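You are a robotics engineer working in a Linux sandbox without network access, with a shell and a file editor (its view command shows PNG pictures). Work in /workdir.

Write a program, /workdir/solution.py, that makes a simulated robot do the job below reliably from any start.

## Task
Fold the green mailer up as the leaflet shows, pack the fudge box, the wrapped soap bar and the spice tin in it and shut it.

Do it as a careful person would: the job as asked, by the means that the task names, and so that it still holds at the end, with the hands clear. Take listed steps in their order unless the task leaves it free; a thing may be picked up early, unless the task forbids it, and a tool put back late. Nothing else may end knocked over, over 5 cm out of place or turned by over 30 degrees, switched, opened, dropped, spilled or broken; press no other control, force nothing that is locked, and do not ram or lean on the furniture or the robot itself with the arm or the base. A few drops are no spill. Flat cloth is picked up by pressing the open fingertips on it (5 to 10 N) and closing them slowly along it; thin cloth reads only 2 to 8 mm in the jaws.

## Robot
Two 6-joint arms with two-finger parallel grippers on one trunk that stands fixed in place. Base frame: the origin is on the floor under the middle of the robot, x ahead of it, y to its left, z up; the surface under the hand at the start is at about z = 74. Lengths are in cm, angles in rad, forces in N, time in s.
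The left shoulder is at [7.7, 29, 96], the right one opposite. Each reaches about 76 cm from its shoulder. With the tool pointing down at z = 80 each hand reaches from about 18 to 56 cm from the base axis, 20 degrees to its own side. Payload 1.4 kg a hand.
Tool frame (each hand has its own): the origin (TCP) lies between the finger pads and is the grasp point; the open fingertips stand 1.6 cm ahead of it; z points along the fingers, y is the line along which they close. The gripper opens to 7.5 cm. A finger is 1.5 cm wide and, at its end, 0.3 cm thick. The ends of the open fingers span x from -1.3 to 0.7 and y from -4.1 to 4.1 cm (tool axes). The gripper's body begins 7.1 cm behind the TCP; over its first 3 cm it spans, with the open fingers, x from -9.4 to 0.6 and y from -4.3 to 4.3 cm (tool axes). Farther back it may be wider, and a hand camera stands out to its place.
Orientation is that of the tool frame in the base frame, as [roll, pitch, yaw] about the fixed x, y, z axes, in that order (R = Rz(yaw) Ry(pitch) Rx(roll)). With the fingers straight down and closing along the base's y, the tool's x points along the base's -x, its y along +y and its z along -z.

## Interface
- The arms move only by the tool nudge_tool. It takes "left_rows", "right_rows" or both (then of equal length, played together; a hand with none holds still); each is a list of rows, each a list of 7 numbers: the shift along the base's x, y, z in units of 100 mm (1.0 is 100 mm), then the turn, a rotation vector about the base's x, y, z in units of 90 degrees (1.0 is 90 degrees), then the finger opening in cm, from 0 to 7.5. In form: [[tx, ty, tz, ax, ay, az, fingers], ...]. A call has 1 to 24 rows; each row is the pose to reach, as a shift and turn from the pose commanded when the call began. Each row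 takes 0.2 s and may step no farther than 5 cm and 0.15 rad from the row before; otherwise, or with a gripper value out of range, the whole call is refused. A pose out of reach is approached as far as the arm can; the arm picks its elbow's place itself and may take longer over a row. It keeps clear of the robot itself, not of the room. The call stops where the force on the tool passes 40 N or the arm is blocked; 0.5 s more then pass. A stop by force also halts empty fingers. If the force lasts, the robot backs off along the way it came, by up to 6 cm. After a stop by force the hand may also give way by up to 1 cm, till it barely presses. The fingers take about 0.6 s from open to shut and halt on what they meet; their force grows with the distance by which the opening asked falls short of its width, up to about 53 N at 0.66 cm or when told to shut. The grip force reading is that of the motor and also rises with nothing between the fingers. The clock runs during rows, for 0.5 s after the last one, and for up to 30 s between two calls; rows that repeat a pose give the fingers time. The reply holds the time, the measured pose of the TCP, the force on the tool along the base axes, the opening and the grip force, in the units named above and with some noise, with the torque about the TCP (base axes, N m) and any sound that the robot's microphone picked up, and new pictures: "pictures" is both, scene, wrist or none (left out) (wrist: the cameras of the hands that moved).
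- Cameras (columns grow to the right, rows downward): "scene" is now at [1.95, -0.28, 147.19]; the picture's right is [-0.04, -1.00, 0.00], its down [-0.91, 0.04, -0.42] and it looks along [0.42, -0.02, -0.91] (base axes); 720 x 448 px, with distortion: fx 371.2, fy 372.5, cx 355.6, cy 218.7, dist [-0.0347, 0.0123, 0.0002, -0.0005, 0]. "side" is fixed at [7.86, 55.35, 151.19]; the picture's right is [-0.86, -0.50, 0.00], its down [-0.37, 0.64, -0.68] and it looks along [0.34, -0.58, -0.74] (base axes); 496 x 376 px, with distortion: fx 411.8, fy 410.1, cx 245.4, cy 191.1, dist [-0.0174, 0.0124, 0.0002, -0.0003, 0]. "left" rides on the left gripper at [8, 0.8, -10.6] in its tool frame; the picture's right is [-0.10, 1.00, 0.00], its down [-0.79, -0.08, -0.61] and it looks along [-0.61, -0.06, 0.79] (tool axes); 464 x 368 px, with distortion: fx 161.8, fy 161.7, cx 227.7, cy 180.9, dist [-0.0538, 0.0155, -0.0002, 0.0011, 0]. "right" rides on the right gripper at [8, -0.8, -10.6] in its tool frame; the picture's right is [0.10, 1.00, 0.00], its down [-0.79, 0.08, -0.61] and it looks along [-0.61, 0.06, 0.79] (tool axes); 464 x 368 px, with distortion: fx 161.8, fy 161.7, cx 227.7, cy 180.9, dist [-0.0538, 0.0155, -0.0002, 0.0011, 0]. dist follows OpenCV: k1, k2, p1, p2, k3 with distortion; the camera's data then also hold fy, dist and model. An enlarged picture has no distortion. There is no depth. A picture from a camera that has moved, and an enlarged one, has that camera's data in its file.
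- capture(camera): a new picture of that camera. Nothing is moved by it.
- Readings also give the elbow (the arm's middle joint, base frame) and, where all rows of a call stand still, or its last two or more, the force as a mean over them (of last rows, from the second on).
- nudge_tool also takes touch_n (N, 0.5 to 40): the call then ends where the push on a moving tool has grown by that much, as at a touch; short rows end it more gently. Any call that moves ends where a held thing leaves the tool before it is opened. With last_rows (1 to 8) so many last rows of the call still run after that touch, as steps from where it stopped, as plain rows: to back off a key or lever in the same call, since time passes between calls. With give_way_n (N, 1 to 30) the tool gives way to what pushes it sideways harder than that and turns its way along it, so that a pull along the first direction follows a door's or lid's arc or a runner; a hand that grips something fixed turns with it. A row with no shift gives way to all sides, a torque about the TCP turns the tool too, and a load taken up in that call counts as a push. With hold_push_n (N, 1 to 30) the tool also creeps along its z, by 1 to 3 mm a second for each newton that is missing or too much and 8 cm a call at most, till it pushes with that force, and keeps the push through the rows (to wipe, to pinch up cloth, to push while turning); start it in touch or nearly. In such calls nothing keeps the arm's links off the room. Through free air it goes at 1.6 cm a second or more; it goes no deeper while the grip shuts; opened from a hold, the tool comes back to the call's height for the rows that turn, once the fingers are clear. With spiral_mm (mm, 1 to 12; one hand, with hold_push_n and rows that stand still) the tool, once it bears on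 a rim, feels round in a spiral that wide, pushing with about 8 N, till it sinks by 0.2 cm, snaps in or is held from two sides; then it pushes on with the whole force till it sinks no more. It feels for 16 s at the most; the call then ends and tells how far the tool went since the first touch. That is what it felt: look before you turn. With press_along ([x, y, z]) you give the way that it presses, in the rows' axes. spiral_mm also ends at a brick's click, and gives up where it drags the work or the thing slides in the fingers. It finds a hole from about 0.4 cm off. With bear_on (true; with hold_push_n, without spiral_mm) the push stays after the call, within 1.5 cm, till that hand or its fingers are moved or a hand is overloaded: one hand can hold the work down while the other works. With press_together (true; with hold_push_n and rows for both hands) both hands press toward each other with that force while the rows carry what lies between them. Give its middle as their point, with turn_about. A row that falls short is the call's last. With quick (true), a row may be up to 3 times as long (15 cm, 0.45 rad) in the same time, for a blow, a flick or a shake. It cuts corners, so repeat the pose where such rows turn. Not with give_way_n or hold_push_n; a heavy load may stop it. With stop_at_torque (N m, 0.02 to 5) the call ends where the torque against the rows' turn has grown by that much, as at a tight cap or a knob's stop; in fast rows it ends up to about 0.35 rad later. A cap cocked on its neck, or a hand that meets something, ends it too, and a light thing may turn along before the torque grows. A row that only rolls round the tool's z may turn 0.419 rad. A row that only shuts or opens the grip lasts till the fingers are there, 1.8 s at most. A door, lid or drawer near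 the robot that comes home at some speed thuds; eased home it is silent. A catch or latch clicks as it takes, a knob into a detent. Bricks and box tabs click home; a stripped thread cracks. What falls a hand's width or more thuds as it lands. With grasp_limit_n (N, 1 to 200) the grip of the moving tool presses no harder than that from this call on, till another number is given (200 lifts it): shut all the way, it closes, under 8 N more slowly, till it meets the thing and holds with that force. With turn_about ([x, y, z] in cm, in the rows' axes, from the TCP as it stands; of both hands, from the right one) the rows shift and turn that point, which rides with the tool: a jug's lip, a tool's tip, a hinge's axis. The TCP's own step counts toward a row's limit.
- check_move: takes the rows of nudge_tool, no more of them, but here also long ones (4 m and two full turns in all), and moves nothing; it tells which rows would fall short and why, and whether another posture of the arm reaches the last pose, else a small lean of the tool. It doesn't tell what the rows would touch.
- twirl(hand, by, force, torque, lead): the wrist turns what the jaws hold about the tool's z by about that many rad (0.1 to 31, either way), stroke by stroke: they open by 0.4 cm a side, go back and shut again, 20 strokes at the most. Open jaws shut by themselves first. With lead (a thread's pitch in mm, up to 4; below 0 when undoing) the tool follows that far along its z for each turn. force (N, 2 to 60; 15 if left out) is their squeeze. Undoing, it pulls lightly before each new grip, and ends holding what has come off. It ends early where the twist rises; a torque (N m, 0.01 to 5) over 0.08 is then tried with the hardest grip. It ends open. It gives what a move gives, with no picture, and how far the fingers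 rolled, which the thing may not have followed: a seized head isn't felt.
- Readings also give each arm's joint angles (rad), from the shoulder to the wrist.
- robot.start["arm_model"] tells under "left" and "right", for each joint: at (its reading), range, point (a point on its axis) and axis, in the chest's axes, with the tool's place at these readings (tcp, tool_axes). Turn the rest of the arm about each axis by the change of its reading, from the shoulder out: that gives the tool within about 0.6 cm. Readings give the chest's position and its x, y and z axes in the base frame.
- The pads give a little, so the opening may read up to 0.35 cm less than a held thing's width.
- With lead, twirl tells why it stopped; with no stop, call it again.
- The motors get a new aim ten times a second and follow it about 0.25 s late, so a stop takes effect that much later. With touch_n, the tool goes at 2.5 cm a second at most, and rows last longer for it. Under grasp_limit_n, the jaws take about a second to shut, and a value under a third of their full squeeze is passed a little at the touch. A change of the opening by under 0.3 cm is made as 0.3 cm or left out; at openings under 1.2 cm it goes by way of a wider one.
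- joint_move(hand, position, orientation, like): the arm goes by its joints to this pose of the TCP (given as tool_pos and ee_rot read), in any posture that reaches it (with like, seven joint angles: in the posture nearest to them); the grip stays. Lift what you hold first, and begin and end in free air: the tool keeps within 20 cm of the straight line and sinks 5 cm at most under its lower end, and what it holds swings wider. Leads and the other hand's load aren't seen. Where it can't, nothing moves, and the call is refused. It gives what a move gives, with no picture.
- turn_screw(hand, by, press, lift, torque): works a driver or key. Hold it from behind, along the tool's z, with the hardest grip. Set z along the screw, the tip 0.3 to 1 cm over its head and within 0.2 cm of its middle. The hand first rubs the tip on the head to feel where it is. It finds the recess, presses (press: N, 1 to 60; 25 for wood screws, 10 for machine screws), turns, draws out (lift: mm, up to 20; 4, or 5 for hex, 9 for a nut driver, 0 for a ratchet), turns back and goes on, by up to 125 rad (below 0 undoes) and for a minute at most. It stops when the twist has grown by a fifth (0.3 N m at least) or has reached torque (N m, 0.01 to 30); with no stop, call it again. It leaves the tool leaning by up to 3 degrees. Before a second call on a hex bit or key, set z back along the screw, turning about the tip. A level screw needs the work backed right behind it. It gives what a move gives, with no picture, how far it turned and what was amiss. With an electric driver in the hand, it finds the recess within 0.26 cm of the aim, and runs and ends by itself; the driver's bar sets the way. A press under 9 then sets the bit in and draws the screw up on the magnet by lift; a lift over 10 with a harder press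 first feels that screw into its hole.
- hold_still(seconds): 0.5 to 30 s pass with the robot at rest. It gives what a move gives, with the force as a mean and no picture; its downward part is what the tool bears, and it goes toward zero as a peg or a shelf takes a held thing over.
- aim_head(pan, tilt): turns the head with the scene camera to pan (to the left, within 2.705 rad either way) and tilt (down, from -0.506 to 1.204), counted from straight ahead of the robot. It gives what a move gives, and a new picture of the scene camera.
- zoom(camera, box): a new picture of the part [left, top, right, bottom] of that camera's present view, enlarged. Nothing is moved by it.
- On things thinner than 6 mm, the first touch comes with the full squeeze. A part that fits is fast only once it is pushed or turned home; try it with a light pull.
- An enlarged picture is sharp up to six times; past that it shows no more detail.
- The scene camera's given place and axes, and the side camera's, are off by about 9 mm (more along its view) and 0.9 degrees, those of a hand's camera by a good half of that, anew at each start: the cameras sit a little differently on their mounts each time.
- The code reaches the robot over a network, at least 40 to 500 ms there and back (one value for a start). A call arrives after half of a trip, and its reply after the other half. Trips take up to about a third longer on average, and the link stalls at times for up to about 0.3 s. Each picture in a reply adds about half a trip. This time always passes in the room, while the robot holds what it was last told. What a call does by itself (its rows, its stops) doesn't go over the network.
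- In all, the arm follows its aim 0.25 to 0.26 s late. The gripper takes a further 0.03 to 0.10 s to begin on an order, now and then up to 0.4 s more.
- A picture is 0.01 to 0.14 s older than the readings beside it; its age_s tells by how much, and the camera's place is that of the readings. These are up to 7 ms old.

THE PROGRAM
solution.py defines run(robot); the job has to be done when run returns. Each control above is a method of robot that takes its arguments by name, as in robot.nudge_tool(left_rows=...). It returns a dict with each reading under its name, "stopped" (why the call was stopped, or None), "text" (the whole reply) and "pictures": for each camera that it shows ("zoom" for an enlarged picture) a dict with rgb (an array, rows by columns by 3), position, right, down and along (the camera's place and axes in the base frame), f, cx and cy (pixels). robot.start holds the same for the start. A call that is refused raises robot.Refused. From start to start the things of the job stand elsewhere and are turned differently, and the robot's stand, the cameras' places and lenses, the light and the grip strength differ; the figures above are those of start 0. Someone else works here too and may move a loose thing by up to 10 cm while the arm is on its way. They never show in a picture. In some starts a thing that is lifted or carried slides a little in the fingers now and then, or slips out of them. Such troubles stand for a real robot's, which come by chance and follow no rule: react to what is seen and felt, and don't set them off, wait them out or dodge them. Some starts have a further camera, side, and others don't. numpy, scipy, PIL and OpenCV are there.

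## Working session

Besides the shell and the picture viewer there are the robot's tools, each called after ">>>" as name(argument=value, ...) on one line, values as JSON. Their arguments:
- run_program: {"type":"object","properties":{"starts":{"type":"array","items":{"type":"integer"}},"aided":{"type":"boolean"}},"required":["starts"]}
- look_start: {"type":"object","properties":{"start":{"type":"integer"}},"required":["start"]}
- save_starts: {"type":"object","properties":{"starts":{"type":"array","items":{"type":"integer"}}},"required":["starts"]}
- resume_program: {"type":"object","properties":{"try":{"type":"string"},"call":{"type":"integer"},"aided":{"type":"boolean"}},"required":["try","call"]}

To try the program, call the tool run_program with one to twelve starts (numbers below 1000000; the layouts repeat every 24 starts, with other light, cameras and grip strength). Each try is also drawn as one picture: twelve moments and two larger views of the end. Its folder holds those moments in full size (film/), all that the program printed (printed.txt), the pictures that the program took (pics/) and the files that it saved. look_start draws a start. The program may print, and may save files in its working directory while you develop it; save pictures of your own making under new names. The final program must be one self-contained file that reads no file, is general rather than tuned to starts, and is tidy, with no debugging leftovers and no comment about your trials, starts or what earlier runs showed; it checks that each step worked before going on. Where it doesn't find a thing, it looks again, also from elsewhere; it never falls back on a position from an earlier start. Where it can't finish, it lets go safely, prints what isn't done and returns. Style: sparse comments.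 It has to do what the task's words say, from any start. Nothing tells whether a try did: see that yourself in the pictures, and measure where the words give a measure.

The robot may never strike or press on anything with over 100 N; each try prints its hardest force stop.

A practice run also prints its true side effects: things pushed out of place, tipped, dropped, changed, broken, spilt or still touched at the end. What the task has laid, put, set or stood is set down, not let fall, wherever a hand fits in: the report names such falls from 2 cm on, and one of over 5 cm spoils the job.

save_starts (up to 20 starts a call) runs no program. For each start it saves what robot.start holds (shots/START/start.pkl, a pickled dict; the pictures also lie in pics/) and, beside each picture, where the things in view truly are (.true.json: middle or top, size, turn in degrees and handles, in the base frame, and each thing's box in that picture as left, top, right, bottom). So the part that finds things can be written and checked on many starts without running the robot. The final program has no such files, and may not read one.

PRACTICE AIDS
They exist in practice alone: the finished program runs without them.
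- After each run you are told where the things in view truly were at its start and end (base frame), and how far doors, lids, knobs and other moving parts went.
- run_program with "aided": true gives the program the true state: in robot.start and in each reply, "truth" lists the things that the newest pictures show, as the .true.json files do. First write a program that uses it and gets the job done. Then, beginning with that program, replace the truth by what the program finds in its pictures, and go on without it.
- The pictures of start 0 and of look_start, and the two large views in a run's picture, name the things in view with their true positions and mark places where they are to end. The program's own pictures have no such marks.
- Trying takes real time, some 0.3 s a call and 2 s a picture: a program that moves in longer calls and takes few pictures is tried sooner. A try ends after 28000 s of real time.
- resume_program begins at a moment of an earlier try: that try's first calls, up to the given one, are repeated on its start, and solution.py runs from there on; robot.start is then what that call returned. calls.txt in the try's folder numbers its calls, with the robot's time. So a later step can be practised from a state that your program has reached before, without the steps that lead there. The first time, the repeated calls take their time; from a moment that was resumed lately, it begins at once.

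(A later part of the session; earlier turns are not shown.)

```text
truly, parts that move: green mailer left outer wall turns from 90 (shut) to 0 (open) degrees: -0 at the start, -4.5 to 91.6 on the way, 89.6 at the end; green mailer left wall top turns from 90 (shut) to 0 (open) degrees: 0 at the start, -2.1 to 94.9 on the way, 92.8 at the end; green mailer left back ear turns from 90 (shut) to 0 (open) degrees: 0 at the start, -23.3 to 160.2 on the way, 89.5 at the end; green mailer left inner wall turns from 90 (shut) to 0 (open) degrees: 0 at the start, 0 to 137.8 on the way, 86.6 at the end; green mailer right front ear turns from 90 (shut) to 0 (open) degrees: -0 at the start, -76.9 to 172 on the way, 89.5 at the end; green mailer left front ear turns from 90 (shut) to 0 (open) degrees: -0 at the start, -76.9 to 172 on the way, 89.5 at the end; green mailer left lid wing turns from 90 (shut) to 0 (open) degrees: 0 at the start, -3 to 146.8 on the way, 89 at the end; green mailer back wall turns from 90 (shut) to 0 (open) degrees: -0 at the start, -0 to 147.6 on the way, 91.2 at the end
The mailer is folded, packed and shut.

start 512: the program ran to its end; ended at 1059 s after 513 calls; force stops 0; side effects: none; picture: runs/128_start512/film.png
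truly, at the start (base frame, cm): green mailer middle [45.7, 4.0, 74.1], turned -74.0 degrees; fudge box middle [42.5, -40.5, 75.0], turned -93.0 degrees; green mailer inside top [46.1, 4.1, 74.3], turned -74.0 degrees; wrapped soap bar middle [51.9, -34.2, 75.0], turned -93.0 degrees; spice tin middle [51.0, 26.5, 75.0], turned -72.0 degrees; green mailer right front ear middle [40.7, -9.9, 74.1], turned to -0.0 degrees (shut 90.0, open 0.0); green mailer right inner wall middle [51.0, -14.9, 74.1], turned to 0.0 degrees (shut 90.0, open 0.0); green mailer left front ear middle [34.2, 13.2, 74.1], turned to -0.0 degrees (shut 90.0, open 0.0); green mailer right wall top middle [50.1, -11.7, 74.1], turned to 0.0 degrees (shut 90.0, open 0.0); green mailer right outer wall middle [49.2, -8.4, 74.1], turned to -0.0 degrees (shut 90.0, open 0.0); green mailer front wall middle [37.3, 1.6, 74.1], turned to 0.0 degrees (shut 90.0, open 0.0); green mailer left outer wall middle [42.2, 16.4, 74.1], turned to -0.0 degrees (shut 90.0, open 0.0); green mailer left wall top middle [41.2, 19.7, 74.1], turned to 0.0 degrees (shut 90.0, open 0.0); green mailer left inner wall middle [40.3, 22.9, 74.1], turned to 0.0 degrees (shut 90.0, open 0.0); green mailer right back ear middle [57.2, -5.2, 74.1], turned to 0.0 degrees (shut 90.0, open 0.0); green mailer left back ear middle [50.7, 17.9, 74.1], turned to 0.0 degrees (shut 90.0, open 0.0)
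truly, at the end (base frame, cm): green mailer middle [41.5, -0.6, 74.1], turned -93.0 degrees; fudge box middle [41.3, -5.6, 75.3], turned -3.0 degrees; green mailer inside top [41.9, -0.7, 74.3], turned -93.0 degrees; wrapped soap bar middle [41.5, 4.3, 75.3], turned -3.0 degrees; spice tin middle [41.4, -0.8, 75.3], turned -162.0 degrees; green mailer right wall top middle [41.0, -10.2, 80.2], turned to 92.6 degrees (shut 90.0, open 0.0); green mailer right front ear middle [37.8, -10.0, 77.1], turned to 89.5 degrees (shut 90.0, open 0.0); green mailer right outer wall middle [41.0, -10.5, 77.2], turned to 89.6 degrees (shut 90.0, open 0.0); green mailer right inner wall middle [41.0, -9.8, 77.2], turned to 86.7 degrees (shut 90.0, open 0.0); green mailer right lid wing middle [41.1, -9.4, 77.8], turned to 89.0 degrees (shut 90.0, open 0.0); green mailer left wall top middle [42.0, 8.9, 80.2], turned to 92.4 degrees (shut 90.0, open 0.0); green mailer left front ear middle [38.8, 9.0, 77.1], turned to 89.6 degrees (shut 90.0, open 0.0); green mailer right back ear middle [44.1, -10.3, 77.0], turned to 89.5 degrees (shut 90.0, open 0.0); green mailer left outer wall middle [42.0, 9.2, 77.2], turned to 89.6 degrees (shut 90.0, open 0.0); green mailer left inner wall middle [42.0, 8.5, 77.2], turned to 86.9 degrees (shut 90.0, open 0.0); green mailer left lid wing middle [42.0, 8.1, 77.8], turned to 89.0 degrees (shut 90.0, open 0.0)
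truly, parts that move: green mailer right front ear turns from 90 (shut) to 0 (open) degrees: -0 at the start, -76.4 to 172 on the way, 89.5 at the end; green mailer right inner wall turns from 90 (shut) to 0 (open) degrees: 0 at the start, 0 to 136.2 on the way, 86.7 at the end; green mailer left front ear turns from 90 (shut) to 0 (open) degrees: -0 at the start, -76.4 to 172 on the way, 89.6 at the end; green mailer right wall top turns from 90 (shut) to 0 (open) degrees: 0 at the start, -1.5 to 94.9 on the way, 92.6 at the end; green mailer right outer wall turns from 90 (shut) to 0 (open) degrees: -0 at the start, -0.2 to 92.3 on the way, 89.6 at the end; green mailer front wall turns from 90 (shut) to 0 (open) degrees: 0 at the start, 0 to 160.8 on the way, 89.2 at the end; green mailer left outer wall turns from 90 (shut) to 0 (open) degrees: -0 at the start, -0.2 to 98 on the way, 89.6 at the end; green mailer left wall top turns from 90 (shut) to 0 (open) degrees: 0 at the start, -2 to 95 on the way, 92.4 at the end
The mailer is folded, packed and shut.

start 513: the program ran to its end; ended at 1172 s after 553 calls; force stops 0; side effects: none; picture: runs/128_start513/film.png
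truly, at the start (base frame, cm): green mailer middle [45.4, 0.7, 74.1], turned -94.0 degrees; fudge box middle [42.2, -37.2, 75.0], turned -56.0 degrees; green mailer inside top [45.8, 0.7, 74.3], turned -94.0 degrees; wrapped soap bar middle [55.5, -39.1, 75.0], turned -107.0 degrees; spice tin middle [45.6, 28.2, 75.0], turned -89.0 degrees; green mailer right inner wall middle [43.9, -18.9, 74.1], turned to 0.0 degrees (shut 90.0, open 0.0); green mailer right wall top middle [44.2, -15.5, 74.1], turned to 0.0 degrees (shut 90.0, open 0.0); green mailer right front ear middle [36.0, -10.6, 74.1], turned to -0.0 degrees (shut 90.0, open 0.0); green mailer right outer wall middle [44.4, -12.2, 74.1], turned to -0.0 degrees (shut 90.0, open 0.0); green mailer right back ear middle [53.0, -11.9, 74.1], turned to 0.0 degrees (shut 90.0, open 0.0); green mailer front wall middle [36.8, 1.4, 74.1], turned to 0.0 degrees (shut 90.0, open 0.0); green mailer right lid wing middle [61.8, -11.6, 74.1], turned to 0.0 degrees (shut 90.0, open 0.0); green mailer back wall middle [54.1, 0.0, 74.1], turned to -0.0 degrees (shut 90.0, open 0.0); green mailer left inner wall middle [47.0, 20.3, 74.1], turned to 0.0 degrees (shut 90.0, open 0.0); green mailer left front ear middle [37.8, 13.3, 74.1], turned to -0.0 degrees (shut 90.0, open 0.0); green mailer left wall top middle [46.7, 16.9, 74.1], turned to 0.0 degrees (shut 90.0, open 0.0)
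truly, at the end (base frame, cm): green mailer middle [41.2, -0.4, 74.1], turned -87.0 degrees; fudge box middle [41.3, -5.6, 75.3], turned 2.0 degrees; green mailer inside top [41.6, -0.4, 74.3], turned -87.0 degrees; wrapped soap bar middle [40.5, 4.5, 75.3], turned -176.0 degrees; spice tin middle [41.1, -0.4, 75.3], turned -169.0 degrees; green mailer right wall top middle [41.6, -9.9, 80.2], turned to 92.2 degrees (shut 90.0, open 0.0); green mailer right front ear middle [38.4, -10.0, 77.1], turned to 89.5 degrees (shut 90.0, open 0.0); green mailer left wall top middle [40.7, 9.1, 80.2], turned to 92.5 degrees (shut 90.0, open 0.0); green mailer right outer wall middle [41.6, -10.2, 77.2], turned to 89.6 degrees (shut 90.0, open 0.0); green mailer left front ear middle [37.5, 9.0, 77.1], turned to 89.5 degrees (shut 90.0, open 0.0); green mailer right inner wall middle [41.6, -9.5, 77.2], turned to 87.2 degrees (shut 90.0, open 0.0); green mailer right lid wing middle [41.6, -9.1, 77.8], turned to 89.0 degrees (shut 90.0, open 0.0); green mailer left outer wall middle [40.7, 9.5, 77.2], turned to 89.6 degrees (shut 90.0, open 0.0); green mailer left inner wall middle [40.7, 8.7, 77.2], turned to 86.8 degrees (shut 90.0, open 0.0); green mailer left lid wing middle [40.8, 8.3, 77.8], turned to 89.0 degrees (shut 90.0, open 0.0); green mailer right back ear middle [44.7, -9.7, 77.0], turned to 89.5 degrees (shut 90.0, open 0.0)
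truly, parts that move: green mailer right inner wall turns from 90 (shut) to 0 (open) degrees: 0 at the start, 0 to 136.6 on the way, 87.2 at the end; green mailer right wall top turns from 90 (shut) to 0 (open) degrees: 0 at the start, -1.8 to 95 on the way, 92.2 at the end; green mailer right front ear turns from 90 (shut) to 0 (open) degrees: -0 at the start, -76.3 to 172 on the way, 89.5 at the end; green mailer right outer wall turns from 90 (shut) to 0 (open) degrees: -0 at the start, -0.2 to 96.2 on the way, 89.6 at the end; green mailer right back ear turns from 90 (shut) to 0 (open) degrees: 0 at the start, -23.7 to 157.3 on the way, 89.5 at the end; green mailer front wall turns from 90 (shut) to 0 (open) degrees: 0 at the start, 0 to 160.8 on the way, 89.2 at the end; green mailer right lid wing turns from 90 (shut) to 0 (open) degrees: 0 at the start, -2.6 to 144.7 on the way, 89 at the end; green mailer back wall turns from 90 (shut) to 0 (open) degrees: -0 at the start, -0 to 147.7 on the way, 91.2 at the end
The mailer is folded, packed and shut.

start 514: the program ran to its end; ended at 1182 s after 528 calls; force stops 1, the hardest at 40 N; side effects: none; picture: runs/128_start514/film.png
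truly, at the start (base frame, cm): green mailer middle [35.8, 1.8, 74.1], turned -62.0 degrees; fudge box middle [32.9, -40.1, 75.0], turned -110.0 degrees; green mailer inside top [36.1, 2.0, 74.3], turned -62.0 degrees; wrapped soap bar middle [44.3, -35.9, 75.0], turned -74.0 degrees; spice tin middle [38.5, 26.8, 75.0], turned -77.0 degrees; green mailer left outer wall middle [29.7, 13.1, 74.1], turned to -0.0 degrees (shut 90.0, open 0.0); green mailer left wall top middle [28.0, 16.1, 74.1], turned to 0.0 degrees (shut 90.0, open 0.0); green mailer left back ear middle [37.6, 16.4, 74.1], turned to 0.0 degrees (shut 90.0, open 0.0); green mailer left front ear middle [22.6, 8.3, 74.1], turned to -0.0 degrees (shut 90.0, open 0.0); green mailer back wall middle [43.5, 5.9, 74.1], turned to -0.0 degrees (shut 90.0, open 0.0); green mailer front wall middle [28.2, -2.3, 74.1], turned to 0.0 degrees (shut 90.0, open 0.0); green mailer left inner wall middle [26.5, 19.0, 74.1], turned to 0.0 degrees (shut 90.0, open 0.0); green mailer left lid wing middle [45.8, 19.7, 74.1], turned to 0.0 degrees (shut 90.0, open 0.0); green mailer lid middle [51.0, 10.0, 74.1], turned to -0.0 degrees (shut 90.0, open 0.0); green mailer right front ear middle [34.0, -12.8, 74.1], turned to -0.0 degrees (shut 90.0, open 0.0); green mailer right outer wall middle [41.9, -9.6, 74.1], turned to -0.0 degrees (shut 90.0, open 0.0)
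truly, at the end (base frame, cm): green mailer middle [40.6, -3.0, 74.1], turned -94.0 degrees; fudge box middle [40.5, -8.5, 75.3], turned -3.0 degrees; green mailer inside top [41.0, -3.0, 74.3], turned -94.0 degrees; wrapped soap bar middle [41.1, 2.0, 75.3], turned -1.0 degrees; spice tin middle [40.9, -2.9, 75.3], turned -171.0 degrees; green mailer right wall top middle [39.9, -12.5, 80.2], turned to 92.1 degrees (shut 90.0, open 0.0); green mailer right front ear middle [36.8, -12.2, 77.1], turned to 89.5 degrees (shut 90.0, open 0.0); green mailer right outer wall middle [39.9, -12.8, 77.2], turned to 89.6 degrees (shut 90.0, open 0.0); green mailer right inner wall middle [40.0, -12.1, 77.2], turned to 87.2 degrees (shut 90.0, open 0.0); green mailer right lid wing middle [40.1, -11.7, 77.8], turned to 89.0 degrees (shut 90.0, open 0.0); green mailer right back ear middle [43.0, -12.7, 77.0], turned to 89.5 degrees (shut 90.0, open 0.0); green mailer left wall top middle [41.3, 6.5, 80.2], turned to 92.8 degrees (shut 90.0, open 0.0); green mailer left front ear middle [38.1, 6.8, 77.1], turned to 89.6 degrees (shut 90.0, open 0.0); green mailer left outer wall middle [41.3, 6.9, 77.2], turned to 89.6 degrees (shut 90.0, open 0.0); green mailer left inner wall middle [41.3, 6.2, 77.2], turned to 86.6 degrees (shut 90.0, open 0.0); green mailer left lid wing middle [41.3, 5.8, 77.8], turned to 89.0 degrees (shut 90.0, open 0.0)
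truly, parts that move: green mailer left outer wall turns from 90 (shut) to 0 (open) degrees: -0 at the start, -6.8 to 92.1 on the way, 89.6 at the end; green mailer left wall top turns from 90 (shut) to 0 (open) degrees: 0 at the start, -2.1 to 94.9 on the way, 92.8 at the end; green mailer left back ear turns from 90 (shut) to 0 (open) degrees: 0 at the start, -23.3 to 157.9 on the way, 89.5 at the end; green mailer left front ear turns from 90 (shut) to 0 (open) degrees: -0 at the start, -76.5 to 172 on the way, 89.6 at the end; green mailer back wall turns from 90 (shut) to 0 (open) degrees: -0 at the start, -0 to 147.5 on the way, 91.2 at the end; green mailer front wall turns from 90 (shut) to 0 (open) degrees: 0 at the start, 0 to 160.8 on the way, 89.2 at the end; green mailer left inner wall turns from 90 (shut) to 0 (open) degrees: 0 at the start, 0 to 135.6 on the way, 86.6 at the end; green mailer left lid wing turns from 90 (shut) to 0 (open) degrees: 0 at the start, -3 to 140 on the way, 89 at the end
roll_side was stopped: stopped in row 4 (right hand): the force on the tool passed its limit at 40 N (the readings are from after the stop); the commanded pose is now the measured one
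The mailer is folded, packed and shut.

start 516: the program ran to its end; ended at 1304 s after 554 calls; force stops 1, the hardest at 40 N; side effects: none; picture: runs/128_start516/film.png
truly, at the start (base frame, cm): green mailer middle [45.7, 5.0, 74.1], turned -121.0 degrees; fudge box middle [42.2, -35.3, 75.0], turned -61.0 degrees; green mailer inside top [46.1, 4.8, 74.3], turned -121.0 degrees; wrapped soap bar middle [52.0, -30.9, 75.0], turned -90.0 degrees; spice tin middle [47.5, 29.2, 75.0], turned -87.0 degrees; green mailer front wall middle [38.3, 9.5, 74.1], turned to 0.0 degrees (shut 90.0, open 0.0); green mailer right front ear middle [32.2, -0.8, 74.1], turned to -0.0 degrees (shut 90.0, open 0.0); green mailer left front ear middle [44.6, 19.7, 74.1], turned to -0.0 degrees (shut 90.0, open 0.0); green mailer right outer wall middle [39.1, -6.0, 74.1], turned to -0.0 degrees (shut 90.0, open 0.0); green mailer right inner wall middle [35.7, -11.8, 74.1], turned to 0.0 degrees (shut 90.0, open 0.0); green mailer right wall top middle [37.4, -8.9, 74.1], turned to 0.0 degrees (shut 90.0, open 0.0); green mailer left outer wall middle [52.4, 16.1, 74.1], turned to -0.0 degrees (shut 90.0, open 0.0); green mailer left wall top middle [54.1, 19.0, 74.1], turned to 0.0 degrees (shut 90.0, open 0.0); green mailer back wall middle [53.2, 0.6, 74.1], turned to -0.0 degrees (shut 90.0, open 0.0); green mailer right back ear middle [46.9, -9.7, 74.1], turned to 0.0 degrees (shut 90.0, open 0.0); green mailer left inner wall middle [55.8, 21.9, 74.1], turned to 0.0 degrees (shut 90.0, open 0.0)
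truly, at the end (base frame, cm): green mailer middle [39.6, -1.2, 74.1], turned -91.0 degrees; fudge box middle [39.6, -6.6, 75.3], turned 0.0 degrees; green mailer inside top [40.0, -1.2, 74.3], turned -91.0 degrees; wrapped soap bar middle [39.5, 4.1, 75.3], turned 3.0 degrees; spice tin middle [39.8, -1.4, 75.3], turned -177.0 degrees; green mailer right wall top middle [39.5, -10.7, 80.2], turned to 92.2 degrees (shut 90.0, open 0.0); green mailer right front ear middle [36.3, -10.7, 77.1], turned to 89.5 degrees (shut 90.0, open 0.0); green mailer right outer wall middle [39.5, -11.1, 77.2], turned to 89.6 degrees (shut 90.0, open 0.0); green mailer left wall top middle [39.8, 8.3, 80.2], turned to 92.5 degrees (shut 90.0, open 0.0); green mailer right inner wall middle [39.5, -10.3, 77.2], turned to 87.2 degrees (shut 90.0, open 0.0); green mailer right lid wing middle [39.6, -9.9, 77.8], turned to 89.0 degrees (shut 90.0, open 0.0); green mailer left front ear middle [36.6, 8.3, 77.1], turned to 89.5 degrees (shut 90.0, open 0.0); green mailer right back ear middle [42.6, -10.8, 77.0], turned to 89.5 degrees (shut 90.0, open 0.0); green mailer left outer wall middle [39.8, 8.6, 77.2], turned to 89.6 degrees (shut 90.0, open 0.0); green mailer left inner wall middle [39.8, 7.9, 77.2], turned to 86.8 degrees (shut 90.0, open 0.0); green mailer left lid wing middle [39.8, 7.5, 77.8], turned to 89.0 degrees (shut 90.0, open 0.0)
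truly, parts that move: green mailer front wall turns from 90 (shut) to 0 (open) degrees: 0 at the start, 0 to 160.3 on the way, 89.2 at the end; green mailer right front ear turns from 90 (shut) to 0 (open) degrees: -0 at the start, -73.7 to 172 on the way, 89.5 at the end; green mailer left front ear turns from 90 (shut) to 0 (open) degrees: -0 at the start, -73.7 to 172 on the way, 89.5 at the end; green mailer right outer wall turns from 90 (shut) to 0 (open) degrees: -0 at the start, -1.9 to 98 on the way, 89.6 at the end; green mailer right inner wall turns from 90 (shut) to 0 (open) degrees: 0 at the start, -0.1 to 136.3 on the way, 87.2 at the end; green mailer right wall top turns from 90 (shut) to 0 (open) degrees: 0 at the start, -1.9 to 95 on the way, 92.2 at the end; green mailer left outer wall turns from 90 (shut) to 0 (open) degrees: -0 at the start, -3.6 to 90.5 on the way, 89.6 at the end; green mailer left wall top turns from 90 (shut) to 0 (open) degrees: 0 at the start, -1.5 to 94.6 on the way, 92.5 at the end
fold_ears was stopped: stopped in row 2 (right hand): the force on the tool passed its limit at 40 N (the readings are from after the stop); the commanded pose is now the measured one
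The mailer is folded, packed and shut.

start 517: the program ran to its end; ended at 1088 s after 563 calls; force stops 0; side effects: none; picture: runs/128_start517/film.png
truly, at the start (base frame, cm): green mailer middle [32.8, -8.1, 74.1], turned -122.0 degrees; fudge box middle [32.2, -38.2, 75.0], turned -89.0 degrees; green mailer inside top [33.2, -8.3, 74.3], turned -122.0 degrees; wrapped soap bar middle [42.1, -38.5, 75.0], turned -102.0 degrees; spice tin middle [40.3, 24.0, 75.0], turned -83.0 degrees; green mailer front wall middle [25.5, -3.5, 74.1], turned to 0.0 degrees (shut 90.0, open 0.0); green mailer left front ear middle [32.0, 6.6, 74.1], turned to -0.0 degrees (shut 90.0, open 0.0); green mailer left outer wall middle [39.7, 2.8, 74.1], turned to -0.0 degrees (shut 90.0, open 0.0); green mailer right back ear middle [33.7, -22.8, 74.1], turned to 0.0 degrees (shut 90.0, open 0.0); green mailer left wall top middle [41.5, 5.7, 74.1], turned to 0.0 degrees (shut 90.0, open 0.0); green mailer right front ear middle [19.2, -13.7, 74.1], turned to -0.0 degrees (shut 90.0, open 0.0); green mailer right wall top middle [24.1, -21.9, 74.1], turned to 0.0 degrees (shut 90.0, open 0.0); green mailer right outer wall middle [25.9, -19.0, 74.1], turned to -0.0 degrees (shut 90.0, open 0.0); green mailer right inner wall middle [22.3, -24.7, 74.1], turned to 0.0 degrees (shut 90.0, open 0.0); green mailer back wall middle [40.2, -12.8, 74.1], turned to -0.0 degrees (shut 90.0, open 0.0); green mailer left inner wall middle [43.3, 8.5, 74.1], turned to 0.0 degrees (shut 90.0, open 0.0)
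truly, at the end (base frame, cm): green mailer middle [42.2, 0.0, 74.1], turned -89.0 degrees; fudge box middle [42.5, -5.9, 75.3], turned 2.0 degrees; green mailer inside top [42.6, 0.0, 74.3], turned -89.0 degrees; wrapped soap bar middle [42.1, 4.9, 75.3], turned -174.0 degrees; spice tin middle [42.4, -1.0, 75.3], turned -167.0 degrees; green mailer right wall top middle [42.5, -9.5, 80.2], turned to 92.0 degrees (shut 90.0, open 0.0); green mailer left wall top middle [42.0, 9.5, 80.2], turned to 92.1 degrees (shut 90.0, open 0.0); green mailer right front ear middle [39.3, -9.6, 77.1], turned to 89.5 degrees (shut 90.0, open 0.0); green mailer left front ear middle [38.8, 9.4, 77.1], turned to 89.5 degrees (shut 90.0, open 0.0); green mailer right outer wall middle [42.5, -9.9, 77.2], turned to 89.6 degrees (shut 90.0, open 0.0); green mailer left outer wall middle [42.0, 9.8, 77.2], turned to 89.6 degrees (shut 90.0, open 0.0); green mailer right inner wall middle [42.5, -9.2, 77.2], turned to 87.3 degrees (shut 90.0, open 0.0); green mailer right lid wing middle [42.5, -8.8, 77.8], turned to 89.0 degrees (shut 90.0, open 0.0); green mailer left inner wall middle [42.0, 9.1, 77.2], turned to 87.3 degrees (shut 90.0, open 0.0); green mailer left lid wing middle [42.1, 8.7, 77.8], turned to 89.0 degrees (shut 90.0, open 0.0); green mailer right back ear middle [45.6, -9.5, 77.0], turned to 89.5 degrees (shut 90.0, open 0.0)
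truly, parts that move: green mailer front wall turns from 90 (shut) to 0 (open) degrees: 0 at the start, 0 to 160.7 on the way, 89.2 at the end; green mailer left front ear turns from 90 (shut) to 0 (open) degrees: -0 at the start, -76 to 172 on the way, 89.5 at the end; green mailer left outer wall turns from 90 (shut) to 0 (open) degrees: -0 at the start, -6.1 to 92.7 on the way, 89.6 at the end; green mailer right back ear turns from 90 (shut) to 0 (open) degrees: 0 at the start, -22 to 156 on the way, 89.5 at the end; green mailer left wall top turns from 90 (shut) to 0 (open) degrees: 0 at the start, -2.3 to 94.3 on the way, 92.1 at the end; green mailer right front ear turns from 90 (shut) to 0 (open) degrees: -0 at the start, -76 to 172 on the way, 89.5 at the end; green mailer right wall top turns from 90 (shut) to 0 (open) degrees: 0 at the start, -2.2 to 94.9 on the way, 92 at the end; green mailer right outer wall turns from 90 (shut) to 0 (open) degrees: -0 at the start, -3.8 to 99 on the way, 89.6 at the end
The mailer is folded, packed and shut.

start 519: the program ran to its end; ended at 1309 s after 569 calls; force stops 1, the hardest at 40 N; side effects: none; picture: runs/128_start519/film.png
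truly, at the start (base frame, cm): green mailer middle [47.5, -6.1, 74.1], turned -122.0 degrees; fudge box middle [38.4, -37.1, 75.0], turned -124.0 degrees; green mailer inside top [47.9, -6.3, 74.3], turned -122.0 degrees; wrapped soap bar middle [54.5, -35.0, 75.0], turned -76.0 degrees; spice tin middle [50.7, 26.0, 75.0], turned -77.0 degrees; green mailer front wall middle [40.2, -1.5, 74.1], turned to 0.0 degrees (shut 90.0, open 0.0); green mailer left front ear middle [46.6, 8.6, 74.1], turned to -0.0 degrees (shut 90.0, open 0.0); green mailer right inner wall middle [37.1, -22.7, 74.1], turned to 0.0 degrees (shut 90.0, open 0.0); green mailer right wall top middle [38.9, -19.9, 74.1], turned to 0.0 degrees (shut 90.0, open 0.0); green mailer right outer wall middle [40.7, -17.0, 74.1], turned to -0.0 degrees (shut 90.0, open 0.0); green mailer right front ear middle [33.9, -11.7, 74.1], turned to -0.0 degrees (shut 90.0, open 0.0); green mailer left outer wall middle [54.4, 4.9, 74.1], turned to -0.0 degrees (shut 90.0, open 0.0); green mailer right back ear middle [48.4, -20.8, 74.1], turned to 0.0 degrees (shut 90.0, open 0.0); green mailer left wall top middle [56.2, 7.7, 74.1], turned to 0.0 degrees (shut 90.0, open 0.0); green mailer left inner wall middle [57.9, 10.6, 74.1], turned to 0.0 degrees (shut 90.0, open 0.0); green mailer right lid wing middle [56.4, -24.5, 74.1], turned to 0.0 degrees (shut 90.0, open 0.0)
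truly, at the end (base frame, cm): green mailer middle [40.5, -0.8, 74.1], turned -89.0 degrees; fudge box middle [40.5, -6.5, 75.3], turned -178.0 degrees; green mailer inside top [40.9, -0.8, 74.3], turned -89.0 degrees; wrapped soap bar middle [39.7, 3.9, 75.3], turned 6.0 degrees; spice tin middle [40.5, -0.9, 75.3], turned -164.0 degrees; green mailer right wall top middle [40.7, -10.3, 80.2], turned to 92.4 degrees (shut 90.0, open 0.0); green mailer right front ear middle [37.5, -10.3, 77.1], turned to 89.5 degrees (shut 90.0, open 0.0); green mailer right outer wall middle [40.7, -10.6, 77.2], turned to 89.6 degrees (shut 90.0, open 0.0); green mailer left wall top middle [40.3, 8.8, 80.2], turned to 92.5 degrees (shut 90.0, open 0.0); green mailer right inner wall middle [40.7, -9.9, 77.2], turned to 86.9 degrees (shut 90.0, open 0.0); green mailer right lid wing middle [40.7, -9.5, 77.8], turned to 89.0 degrees (shut 90.0, open 0.0); green mailer left front ear middle [37.1, 8.7, 77.1], turned to 89.5 degrees (shut 90.0, open 0.0); green mailer left outer wall middle [40.3, 9.1, 77.2], turned to 89.6 degrees (shut 90.0, open 0.0); green mailer right back ear middle [43.8, -10.2, 77.0], turned to 89.5 degrees (shut 90.0, open 0.0); green mailer left inner wall middle [40.3, 8.4, 77.2], turned to 86.8 degrees (shut 90.0, open 0.0); green mailer left lid wing middle [40.4, 8.0, 77.8], turned to 89.0 degrees (shut 90.0, open 0.0)
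truly, parts that move: green mailer front wall turns from 90 (shut) to 0 (open) degrees: 0 at the start, 0 to 160.9 on the way, 89.4 at the end; green mailer left front ear turns from 90 (shut) to 0 (open) degrees: -0 at the start, -77 to 172 on the way, 89.5 at the end; green mailer right inner wall turns from 90 (shut) to 0 (open) degrees: 0 at the start, 0 to 135.4 on the way, 86.9 at the end; green mailer right wall top turns from 90 (shut) to 0 (open) degrees: 0 at the start, -1.7 to 94.6 on the way, 92.4 at the end; green mailer right outer wall turns from 90 (shut) to 0 (open) degrees: -0 at the start, -3.4 to 90.9 on the way, 89.6 at the end; green mailer right front ear turns from 90 (shut) to 0 (open) degrees: -0 at the start, -77 to 172 on the way, 89.5 at the end; green mailer left outer wall turns from 90 (shut) to 0 (open) degrees: -0 at the start, -2.3 to 97.2 on the way, 89.6 at the end; green mailer right back ear turns from 90 (shut) to 0 (open) degrees: 0 at the start, -23.6 to 156.1 on the way, 89.5 at the end
raise_back was stopped: stopped in row 7 (right hand): the force on the tool passed its limit at 40 N (the readings are from after the stop); the commanded pose is now the measured one
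The mailer is folded, packed and shut.

start 520: the program ran to its end; ended at 1101 s after 561 calls; force stops 0; side effects: none; picture: runs/128_start520/film.png
truly, at the start (base frame, cm): green mailer middle [45.7, 3.8, 74.1], turned -107.0 degrees; fudge box middle [41.2, -24.7, 75.0], turned -110.0 degrees; green mailer inside top [46.1, 3.7, 74.3], turned -107.0 degrees; wrapped soap bar middle [55.7, -21.7, 75.0], turned -106.0 degrees; spice tin middle [50.1, 40.9, 75.0], turned -101.0 degrees; green mailer left front ear middle [40.9, 17.8, 74.1], turned to -0.0 degrees (shut 90.0, open 0.0); green mailer right front ear middle [34.1, -5.2, 74.1], turned to -0.0 degrees (shut 90.0, open 0.0); green mailer right inner wall middle [40.1, -15.0, 74.1], turned to 0.0 degrees (shut 90.0, open 0.0); green mailer right wall top middle [41.0, -11.8, 74.1], turned to 0.0 degrees (shut 90.0, open 0.0); green mailer right outer wall middle [42.0, -8.5, 74.1], turned to -0.0 degrees (shut 90.0, open 0.0); green mailer front wall middle [37.4, 6.3, 74.1], turned to 0.0 degrees (shut 90.0, open 0.0); green mailer left outer wall middle [49.4, 16.2, 74.1], turned to -0.0 degrees (shut 90.0, open 0.0); green mailer left wall top middle [50.3, 19.4, 74.1], turned to 0.0 degrees (shut 90.0, open 0.0); green mailer left inner wall middle [51.3, 22.6, 74.1], turned to 0.0 degrees (shut 90.0, open 0.0); green mailer right back ear middle [50.5, -10.1, 74.1], turned to 0.0 degrees (shut 90.0, open 0.0); green mailer left back ear middle [57.3, 12.9, 74.1], turned to 0.0 degrees (shut 90.0, open 0.0)
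truly, at the end (base frame, cm): green mailer middle [42.7, 0.1, 74.1], turned -90.0 degrees; fudge box middle [42.1, -5.4, 75.3], turned -180.0 degrees; green mailer inside top [43.1, 0.1, 74.3], turned -90.0 degrees; wrapped soap bar middle [42.4, 4.9, 75.3], turned -178.0 degrees; spice tin middle [42.4, 0.1, 75.3], turned 165.0 degrees; green mailer right wall top middle [42.7, -9.4, 80.2], turned to 92.3 degrees (shut 90.0, open 0.0); green mailer right front ear middle [39.5, -9.4, 77.1], turned to 89.5 degrees (shut 90.0, open 0.0); green mailer left wall top middle [42.7, 9.6, 80.2], turned to 92.7 degrees (shut 90.0, open 0.0); green mailer left front ear middle [39.5, 9.6, 77.1], turned to 89.5 degrees (shut 90.0, open 0.0); green mailer right outer wall middle [42.7, -9.8, 77.2], turned to 89.6 degrees (shut 90.0, open 0.0); green mailer right inner wall middle [42.7, -9.1, 77.2], turned to 87.0 degrees (shut 90.0, open 0.0); green mailer right lid wing middle [42.7, -8.7, 77.8], turned to 89.0 degrees (shut 90.0, open 0.0); green mailer left outer wall middle [42.7, 9.9, 77.2], turned to 89.6 degrees (shut 90.0, open 0.0); green mailer left inner wall middle [42.7, 9.2, 77.2], turned to 86.6 degrees (shut 90.0, open 0.0); green mailer left lid wing middle [42.7, 8.8, 77.8], turned to 89.0 degrees (shut 90.0, open 0.0); green mailer right back ear middle [45.8, -9.4, 77.0], turned to 89.5 degrees (shut 90.0, open 0.0)
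truly, parts that move: green mailer left front ear turns from 90 (shut) to 0 (open) degrees: -0 at the start, -76.4 to 172 on the way, 89.5 at the end; green mailer right front ear turns from 90 (shut) to 0 (open) degrees: -0 at the start, -76.4 to 172 on the way, 89.5 at the end; green mailer right inner wall turns from 90 (shut) to 0 (open) degrees: 0 at the start, -0.1 to 135.1 on the way, 87 at the end; green mailer right wall top turns from 90 (shut) to 0 (open) degrees: 0 at the start, -2 to 94.9 on the way, 92.3 at the end; green mailer right outer wall turns from 90 (shut) to 0 (open) degrees: -0 at the start, -3.5 to 97.6 on the way, 89.6 at the end; green mailer front wall turns from 90 (shut) to 0 (open) degrees: 0 at the start, 0 to 160.8 on the way, 89.2 at the end; green mailer left outer wall turns from 90 (shut) to 0 (open) degrees: -0 at the start, -0.1 to 92 on the way, 89.6 at the end; green mailer left wall top turns from 90 (shut) to 0 (open) degrees: 0 at the start, -1.8 to 94.9 on the way, 92.7 at the end
The mailer is folded, packed and shut.

start 522: the program ran to its end; ended at 1167 s after 543 calls; force stops 0; side effects: none; picture: runs/128_start522/film.png
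truly, at the start (base frame, cm): green mailer middle [39.8, -7.0, 74.1], turned -65.0 degrees; fudge box middle [34.7, -40.4, 75.0], turned -102.0 degrees; green mailer inside top [40.2, -6.8, 74.3], turned -65.0 degrees; wrapped soap bar middle [46.1, -44.0, 75.0], turned -94.0 degrees; spice tin middle [44.9, 22.7, 75.0], turned -115.0 degrees; green mailer left front ear middle [27.0, 0.2, 74.1], turned to -0.0 degrees (shut 90.0, open 0.0); green mailer left wall top middle [32.9, 7.7, 74.1], turned to 0.0 degrees (shut 90.0, open 0.0); green mailer left outer wall middle [34.3, 4.7, 74.1], turned to -0.0 degrees (shut 90.0, open 0.0); green mailer left inner wall middle [31.4, 10.7, 74.1], turned to 0.0 degrees (shut 90.0, open 0.0); green mailer right front ear middle [37.2, -21.5, 74.1], turned to -0.0 degrees (shut 90.0, open 0.0); green mailer front wall middle [32.0, -10.7, 74.1], turned to 0.0 degrees (shut 90.0, open 0.0); green mailer left back ear middle [42.4, 7.5, 74.1], turned to 0.0 degrees (shut 90.0, open 0.0); green mailer right inner wall middle [48.2, -24.7, 74.1], turned to 0.0 degrees (shut 90.0, open 0.0); green mailer right wall top middle [46.8, -21.7, 74.1], turned to 0.0 degrees (shut 90.0, open 0.0); green mailer right outer wall middle [45.3, -18.6, 74.1], turned to -0.0 degrees (shut 90.0, open 0.0); green mailer back wall middle [47.7, -3.3, 74.1], turned to -0.0 degrees (shut 90.0, open 0.0)
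truly, at the end (base frame, cm): green mailer middle [40.0, -0.7, 74.1], turned -89.0 degrees; fudge box middle [40.1, -6.0, 75.3], turned 1.0 degrees; green mailer inside top [40.4, -0.7, 74.3], turned -89.0 degrees; wrapped soap bar middle [39.8, 4.1, 75.3], turned 5.0 degrees; spice tin middle [39.8, -0.9, 75.3], turned 156.0 degrees; green mailer right wall top middle [40.2, -10.2, 80.2], turned to 92.3 degrees (shut 90.0, open 0.0); green mailer right front ear middle [37.0, -10.3, 77.1], turned to 89.6 degrees (shut 90.0, open 0.0); green mailer right outer wall middle [40.2, -10.5, 77.2], turned to 89.6 degrees (shut 90.0, open 0.0); green mailer left wall top middle [39.7, 8.8, 80.2], turned to 92.4 degrees (shut 90.0, open 0.0); green mailer right inner wall middle [40.2, -9.8, 77.2], turned to 87.0 degrees (shut 90.0, open 0.0); green mailer right lid wing middle [40.3, -9.4, 77.8], turned to 89.0 degrees (shut 90.0, open 0.0); green mailer left front ear middle [36.5, 8.8, 77.1], turned to 89.6 degrees (shut 90.0, open 0.0); green mailer left outer wall middle [39.7, 9.2, 77.2], turned to 89.6 degrees (shut 90.0, open 0.0); green mailer right back ear middle [43.3, -10.1, 77.0], turned to 89.5 degrees (shut 90.0, open 0.0); green mailer left inner wall middle [39.7, 8.5, 77.2], turned to 86.9 degrees (shut 90.0, open 0.0); green mailer left lid wing middle [39.8, 8.1, 77.8], turned to 89.0 degrees (shut 90.0, open 0.0)
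truly, parts that move: green mailer left front ear turns from 90 (shut) to 0 (open) degrees: -0 at the start, -77.4 to 172 on the way, 89.6 at the end; green mailer left wall top turns from 90 (shut) to 0 (open) degrees: 0 at the start, -2.3 to 94.8 on the way, 92.4 at the end; green mailer left outer wall turns from 90 (shut) to 0 (open) degrees: -0 at the start, -4.5 to 92.1 on the way, 89.6 at the end; green mailer left inner wall turns from 90 (shut) to 0 (open) degrees: 0 at the start, 0 to 135.7 on the way, 86.9 at the end; green mailer right front ear turns from 90 (shut) to 0 (open) degrees: -0 at the start, -77.4 to 172 on the way, 89.6 at the end; green mailer front wall turns from 90 (shut) to 0 (open) degrees: 0 at the start, 0 to 161 on the way, 89.2 at the end; green mailer left back ear turns from 90 (shut) to 0 (open) degrees: 0 at the start, -23.5 to 156.8 on the way, 89.5 at the end; green mailer right inner wall turns from 90 (shut) to 0 (open) degrees: 0 at the start, 0 to 135.5 on the way, 87 at the end
roll_side was stopped: stopped in row 5 (left hand): the arm was blocked (hand on something outside); the commanded pose is now the measured one
pack was stopped: the good isn't in the fingers
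The mailer is folded, packed and shut.

start 524: the program ran to its end; ended at 1072 s after 533 calls; force stops 0; side effects: none; picture: runs/128_start524/film.png
truly, at the start (base frame, cm): green mailer middle [41.6, -7.9, 74.1], turned -55.0 degrees; fudge box middle [37.5, -38.6, 75.0], turned -89.0 degrees; green mailer inside top [41.9, -7.7, 74.3], turned -55.0 degrees; wrapped soap bar middle [46.9, -34.8, 75.0], turned -103.0 degrees; spice tin middle [43.0, 24.4, 75.0], turned -99.0 degrees; green mailer left front ear middle [27.7, -3.1, 74.1], turned to -0.0 degrees (shut 90.0, open 0.0); green mailer left wall top middle [32.2, 5.4, 74.1], turned to 0.0 degrees (shut 90.0, open 0.0); green mailer left outer wall middle [34.2, 2.6, 74.1], turned to -0.0 degrees (shut 90.0, open 0.0); green mailer left inner wall middle [30.3, 8.1, 74.1], turned to 0.0 degrees (shut 90.0, open 0.0); green mailer right front ear middle [41.5, -22.7, 74.1], turned to -0.0 degrees (shut 90.0, open 0.0); green mailer left back ear middle [41.7, 6.8, 74.1], turned to 0.0 degrees (shut 90.0, open 0.0); green mailer front wall middle [34.5, -12.9, 74.1], turned to 0.0 degrees (shut 90.0, open 0.0); green mailer right wall top middle [51.0, -21.3, 74.1], turned to 0.0 degrees (shut 90.0, open 0.0); green mailer right inner wall middle [52.9, -24.0, 74.1], turned to 0.0 degrees (shut 90.0, open 0.0); green mailer right outer wall middle [49.0, -18.5, 74.1], turned to -0.0 degrees (shut 90.0, open 0.0); green mailer back wall middle [48.7, -2.9, 74.1], turned to -0.0 degrees (shut 90.0, open 0.0)
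truly, at the end (base frame, cm): green mailer middle [41.9, -0.1, 74.1], turned -90.0 degrees; fudge box middle [41.7, -5.9, 75.3], turned 0.0 degrees; green mailer inside top [42.3, -0.1, 74.3], turned -90.0 degrees; wrapped soap bar middle [41.4, 4.7, 75.3], turned -177.0 degrees; spice tin middle [41.8, -0.6, 75.3], turned -165.0 degrees; green mailer right wall top middle [41.9, -9.6, 80.2], turned to 92.6 degrees (shut 90.0, open 0.0); green mailer right front ear middle [38.7, -9.6, 77.1], turned to 89.5 degrees (shut 90.0, open 0.0); green mailer left wall top middle [41.9, 9.5, 80.2], turned to 92.5 degrees (shut 90.0, open 0.0); green mailer left front ear middle [38.7, 9.5, 77.1], turned to 89.5 degrees (shut 90.0, open 0.0); green mailer right outer wall middle [41.9, -9.9, 77.2], turned to 89.6 degrees (shut 90.0, open 0.0); green mailer right inner wall middle [41.9, -9.2, 77.2], turned to 86.7 degrees (shut 90.0, open 0.0); green mailer right lid wing middle [41.9, -8.8, 77.8], turned to 89.0 degrees (shut 90.0, open 0.0); green mailer left outer wall middle [41.9, 9.8, 77.2], turned to 89.6 degrees (shut 90.0, open 0.0); green mailer left inner wall middle [41.9, 9.1, 77.2], turned to 86.8 degrees (shut 90.0, open 0.0); green mailer left lid wing middle [42.0, 8.7, 77.8], turned to 89.0 degrees (shut 90.0, open 0.0); green mailer right back ear middle [45.0, -9.6, 77.0], turned to 89.5 degrees (shut 90.0, open 0.0)
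truly, parts that move: green mailer left front ear turns from 90 (shut) to 0 (open) degrees: -0 at the start, -78 to 172 on the way, 89.5 at the end; green mailer left wall top turns from 90 (shut) to 0 (open) degrees: 0 at the start, -2.3 to 94.4 on the way, 92.5 at the end; green mailer left outer wall turns from 90 (shut) to 0 (open) degrees: -0 at the start, -5 to 91.6 on the way, 89.6 at the end; green mailer left inner wall turns from 90 (shut) to 0 (open) degrees: 0 at the start, 0 to 136.5 on the way, 86.8 at the end; green mailer right front ear turns from 90 (shut) to 0 (open) degrees: -0 at the start, -78 to 172 on the way, 89.5 at the end; green mailer left back ear turns from 90 (shut) to 0 (open) degrees: 0 at the start, -23.7 to 161.7 on the way, 89.5 at the end; green mailer front wall turns from 90 (shut) to 0 (open) degrees: 0 at the start, 0 to 161.2 on the way, 89.3 at the end; green mailer right wall top turns from 90 (shut) to 0 (open) degrees: 0 at the start, -2.3 to 95 on the way, 92.6 at the end
The mailer is folded, packed and shut.
```

```bash
cd /workdir && cmp solution.py keep/solution_v2.py && echo same && python3 -m py_compile solution.py && wc -l solution.py && grep -nE "open\(|pickle|truth|imwrite|\.save\(|np\.load|json" solution.py; ls runs | tail -14; ls runs/128_start519 runs/128_start519/film
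```

```text
same
2038 solution.py
127_start502
127_start503
128_start504
128_start509
128_start511
128_start512
128_start513
128_start514
128_start516
128_start517
128_start519
128_start520
128_start522
128_start524
runs/128_start519:
calls.txt
film
film.png
pics
printed.txt
solution.py

runs/128_start519/film:
00_0s.png
01_50s.png
02_84s.png
03_137s.png
04_199s.png
05_310s.png
06_441s.png
07_644s.png
08_759s.png
09_937s.png
10_1067s.png
11_1309s.png
```

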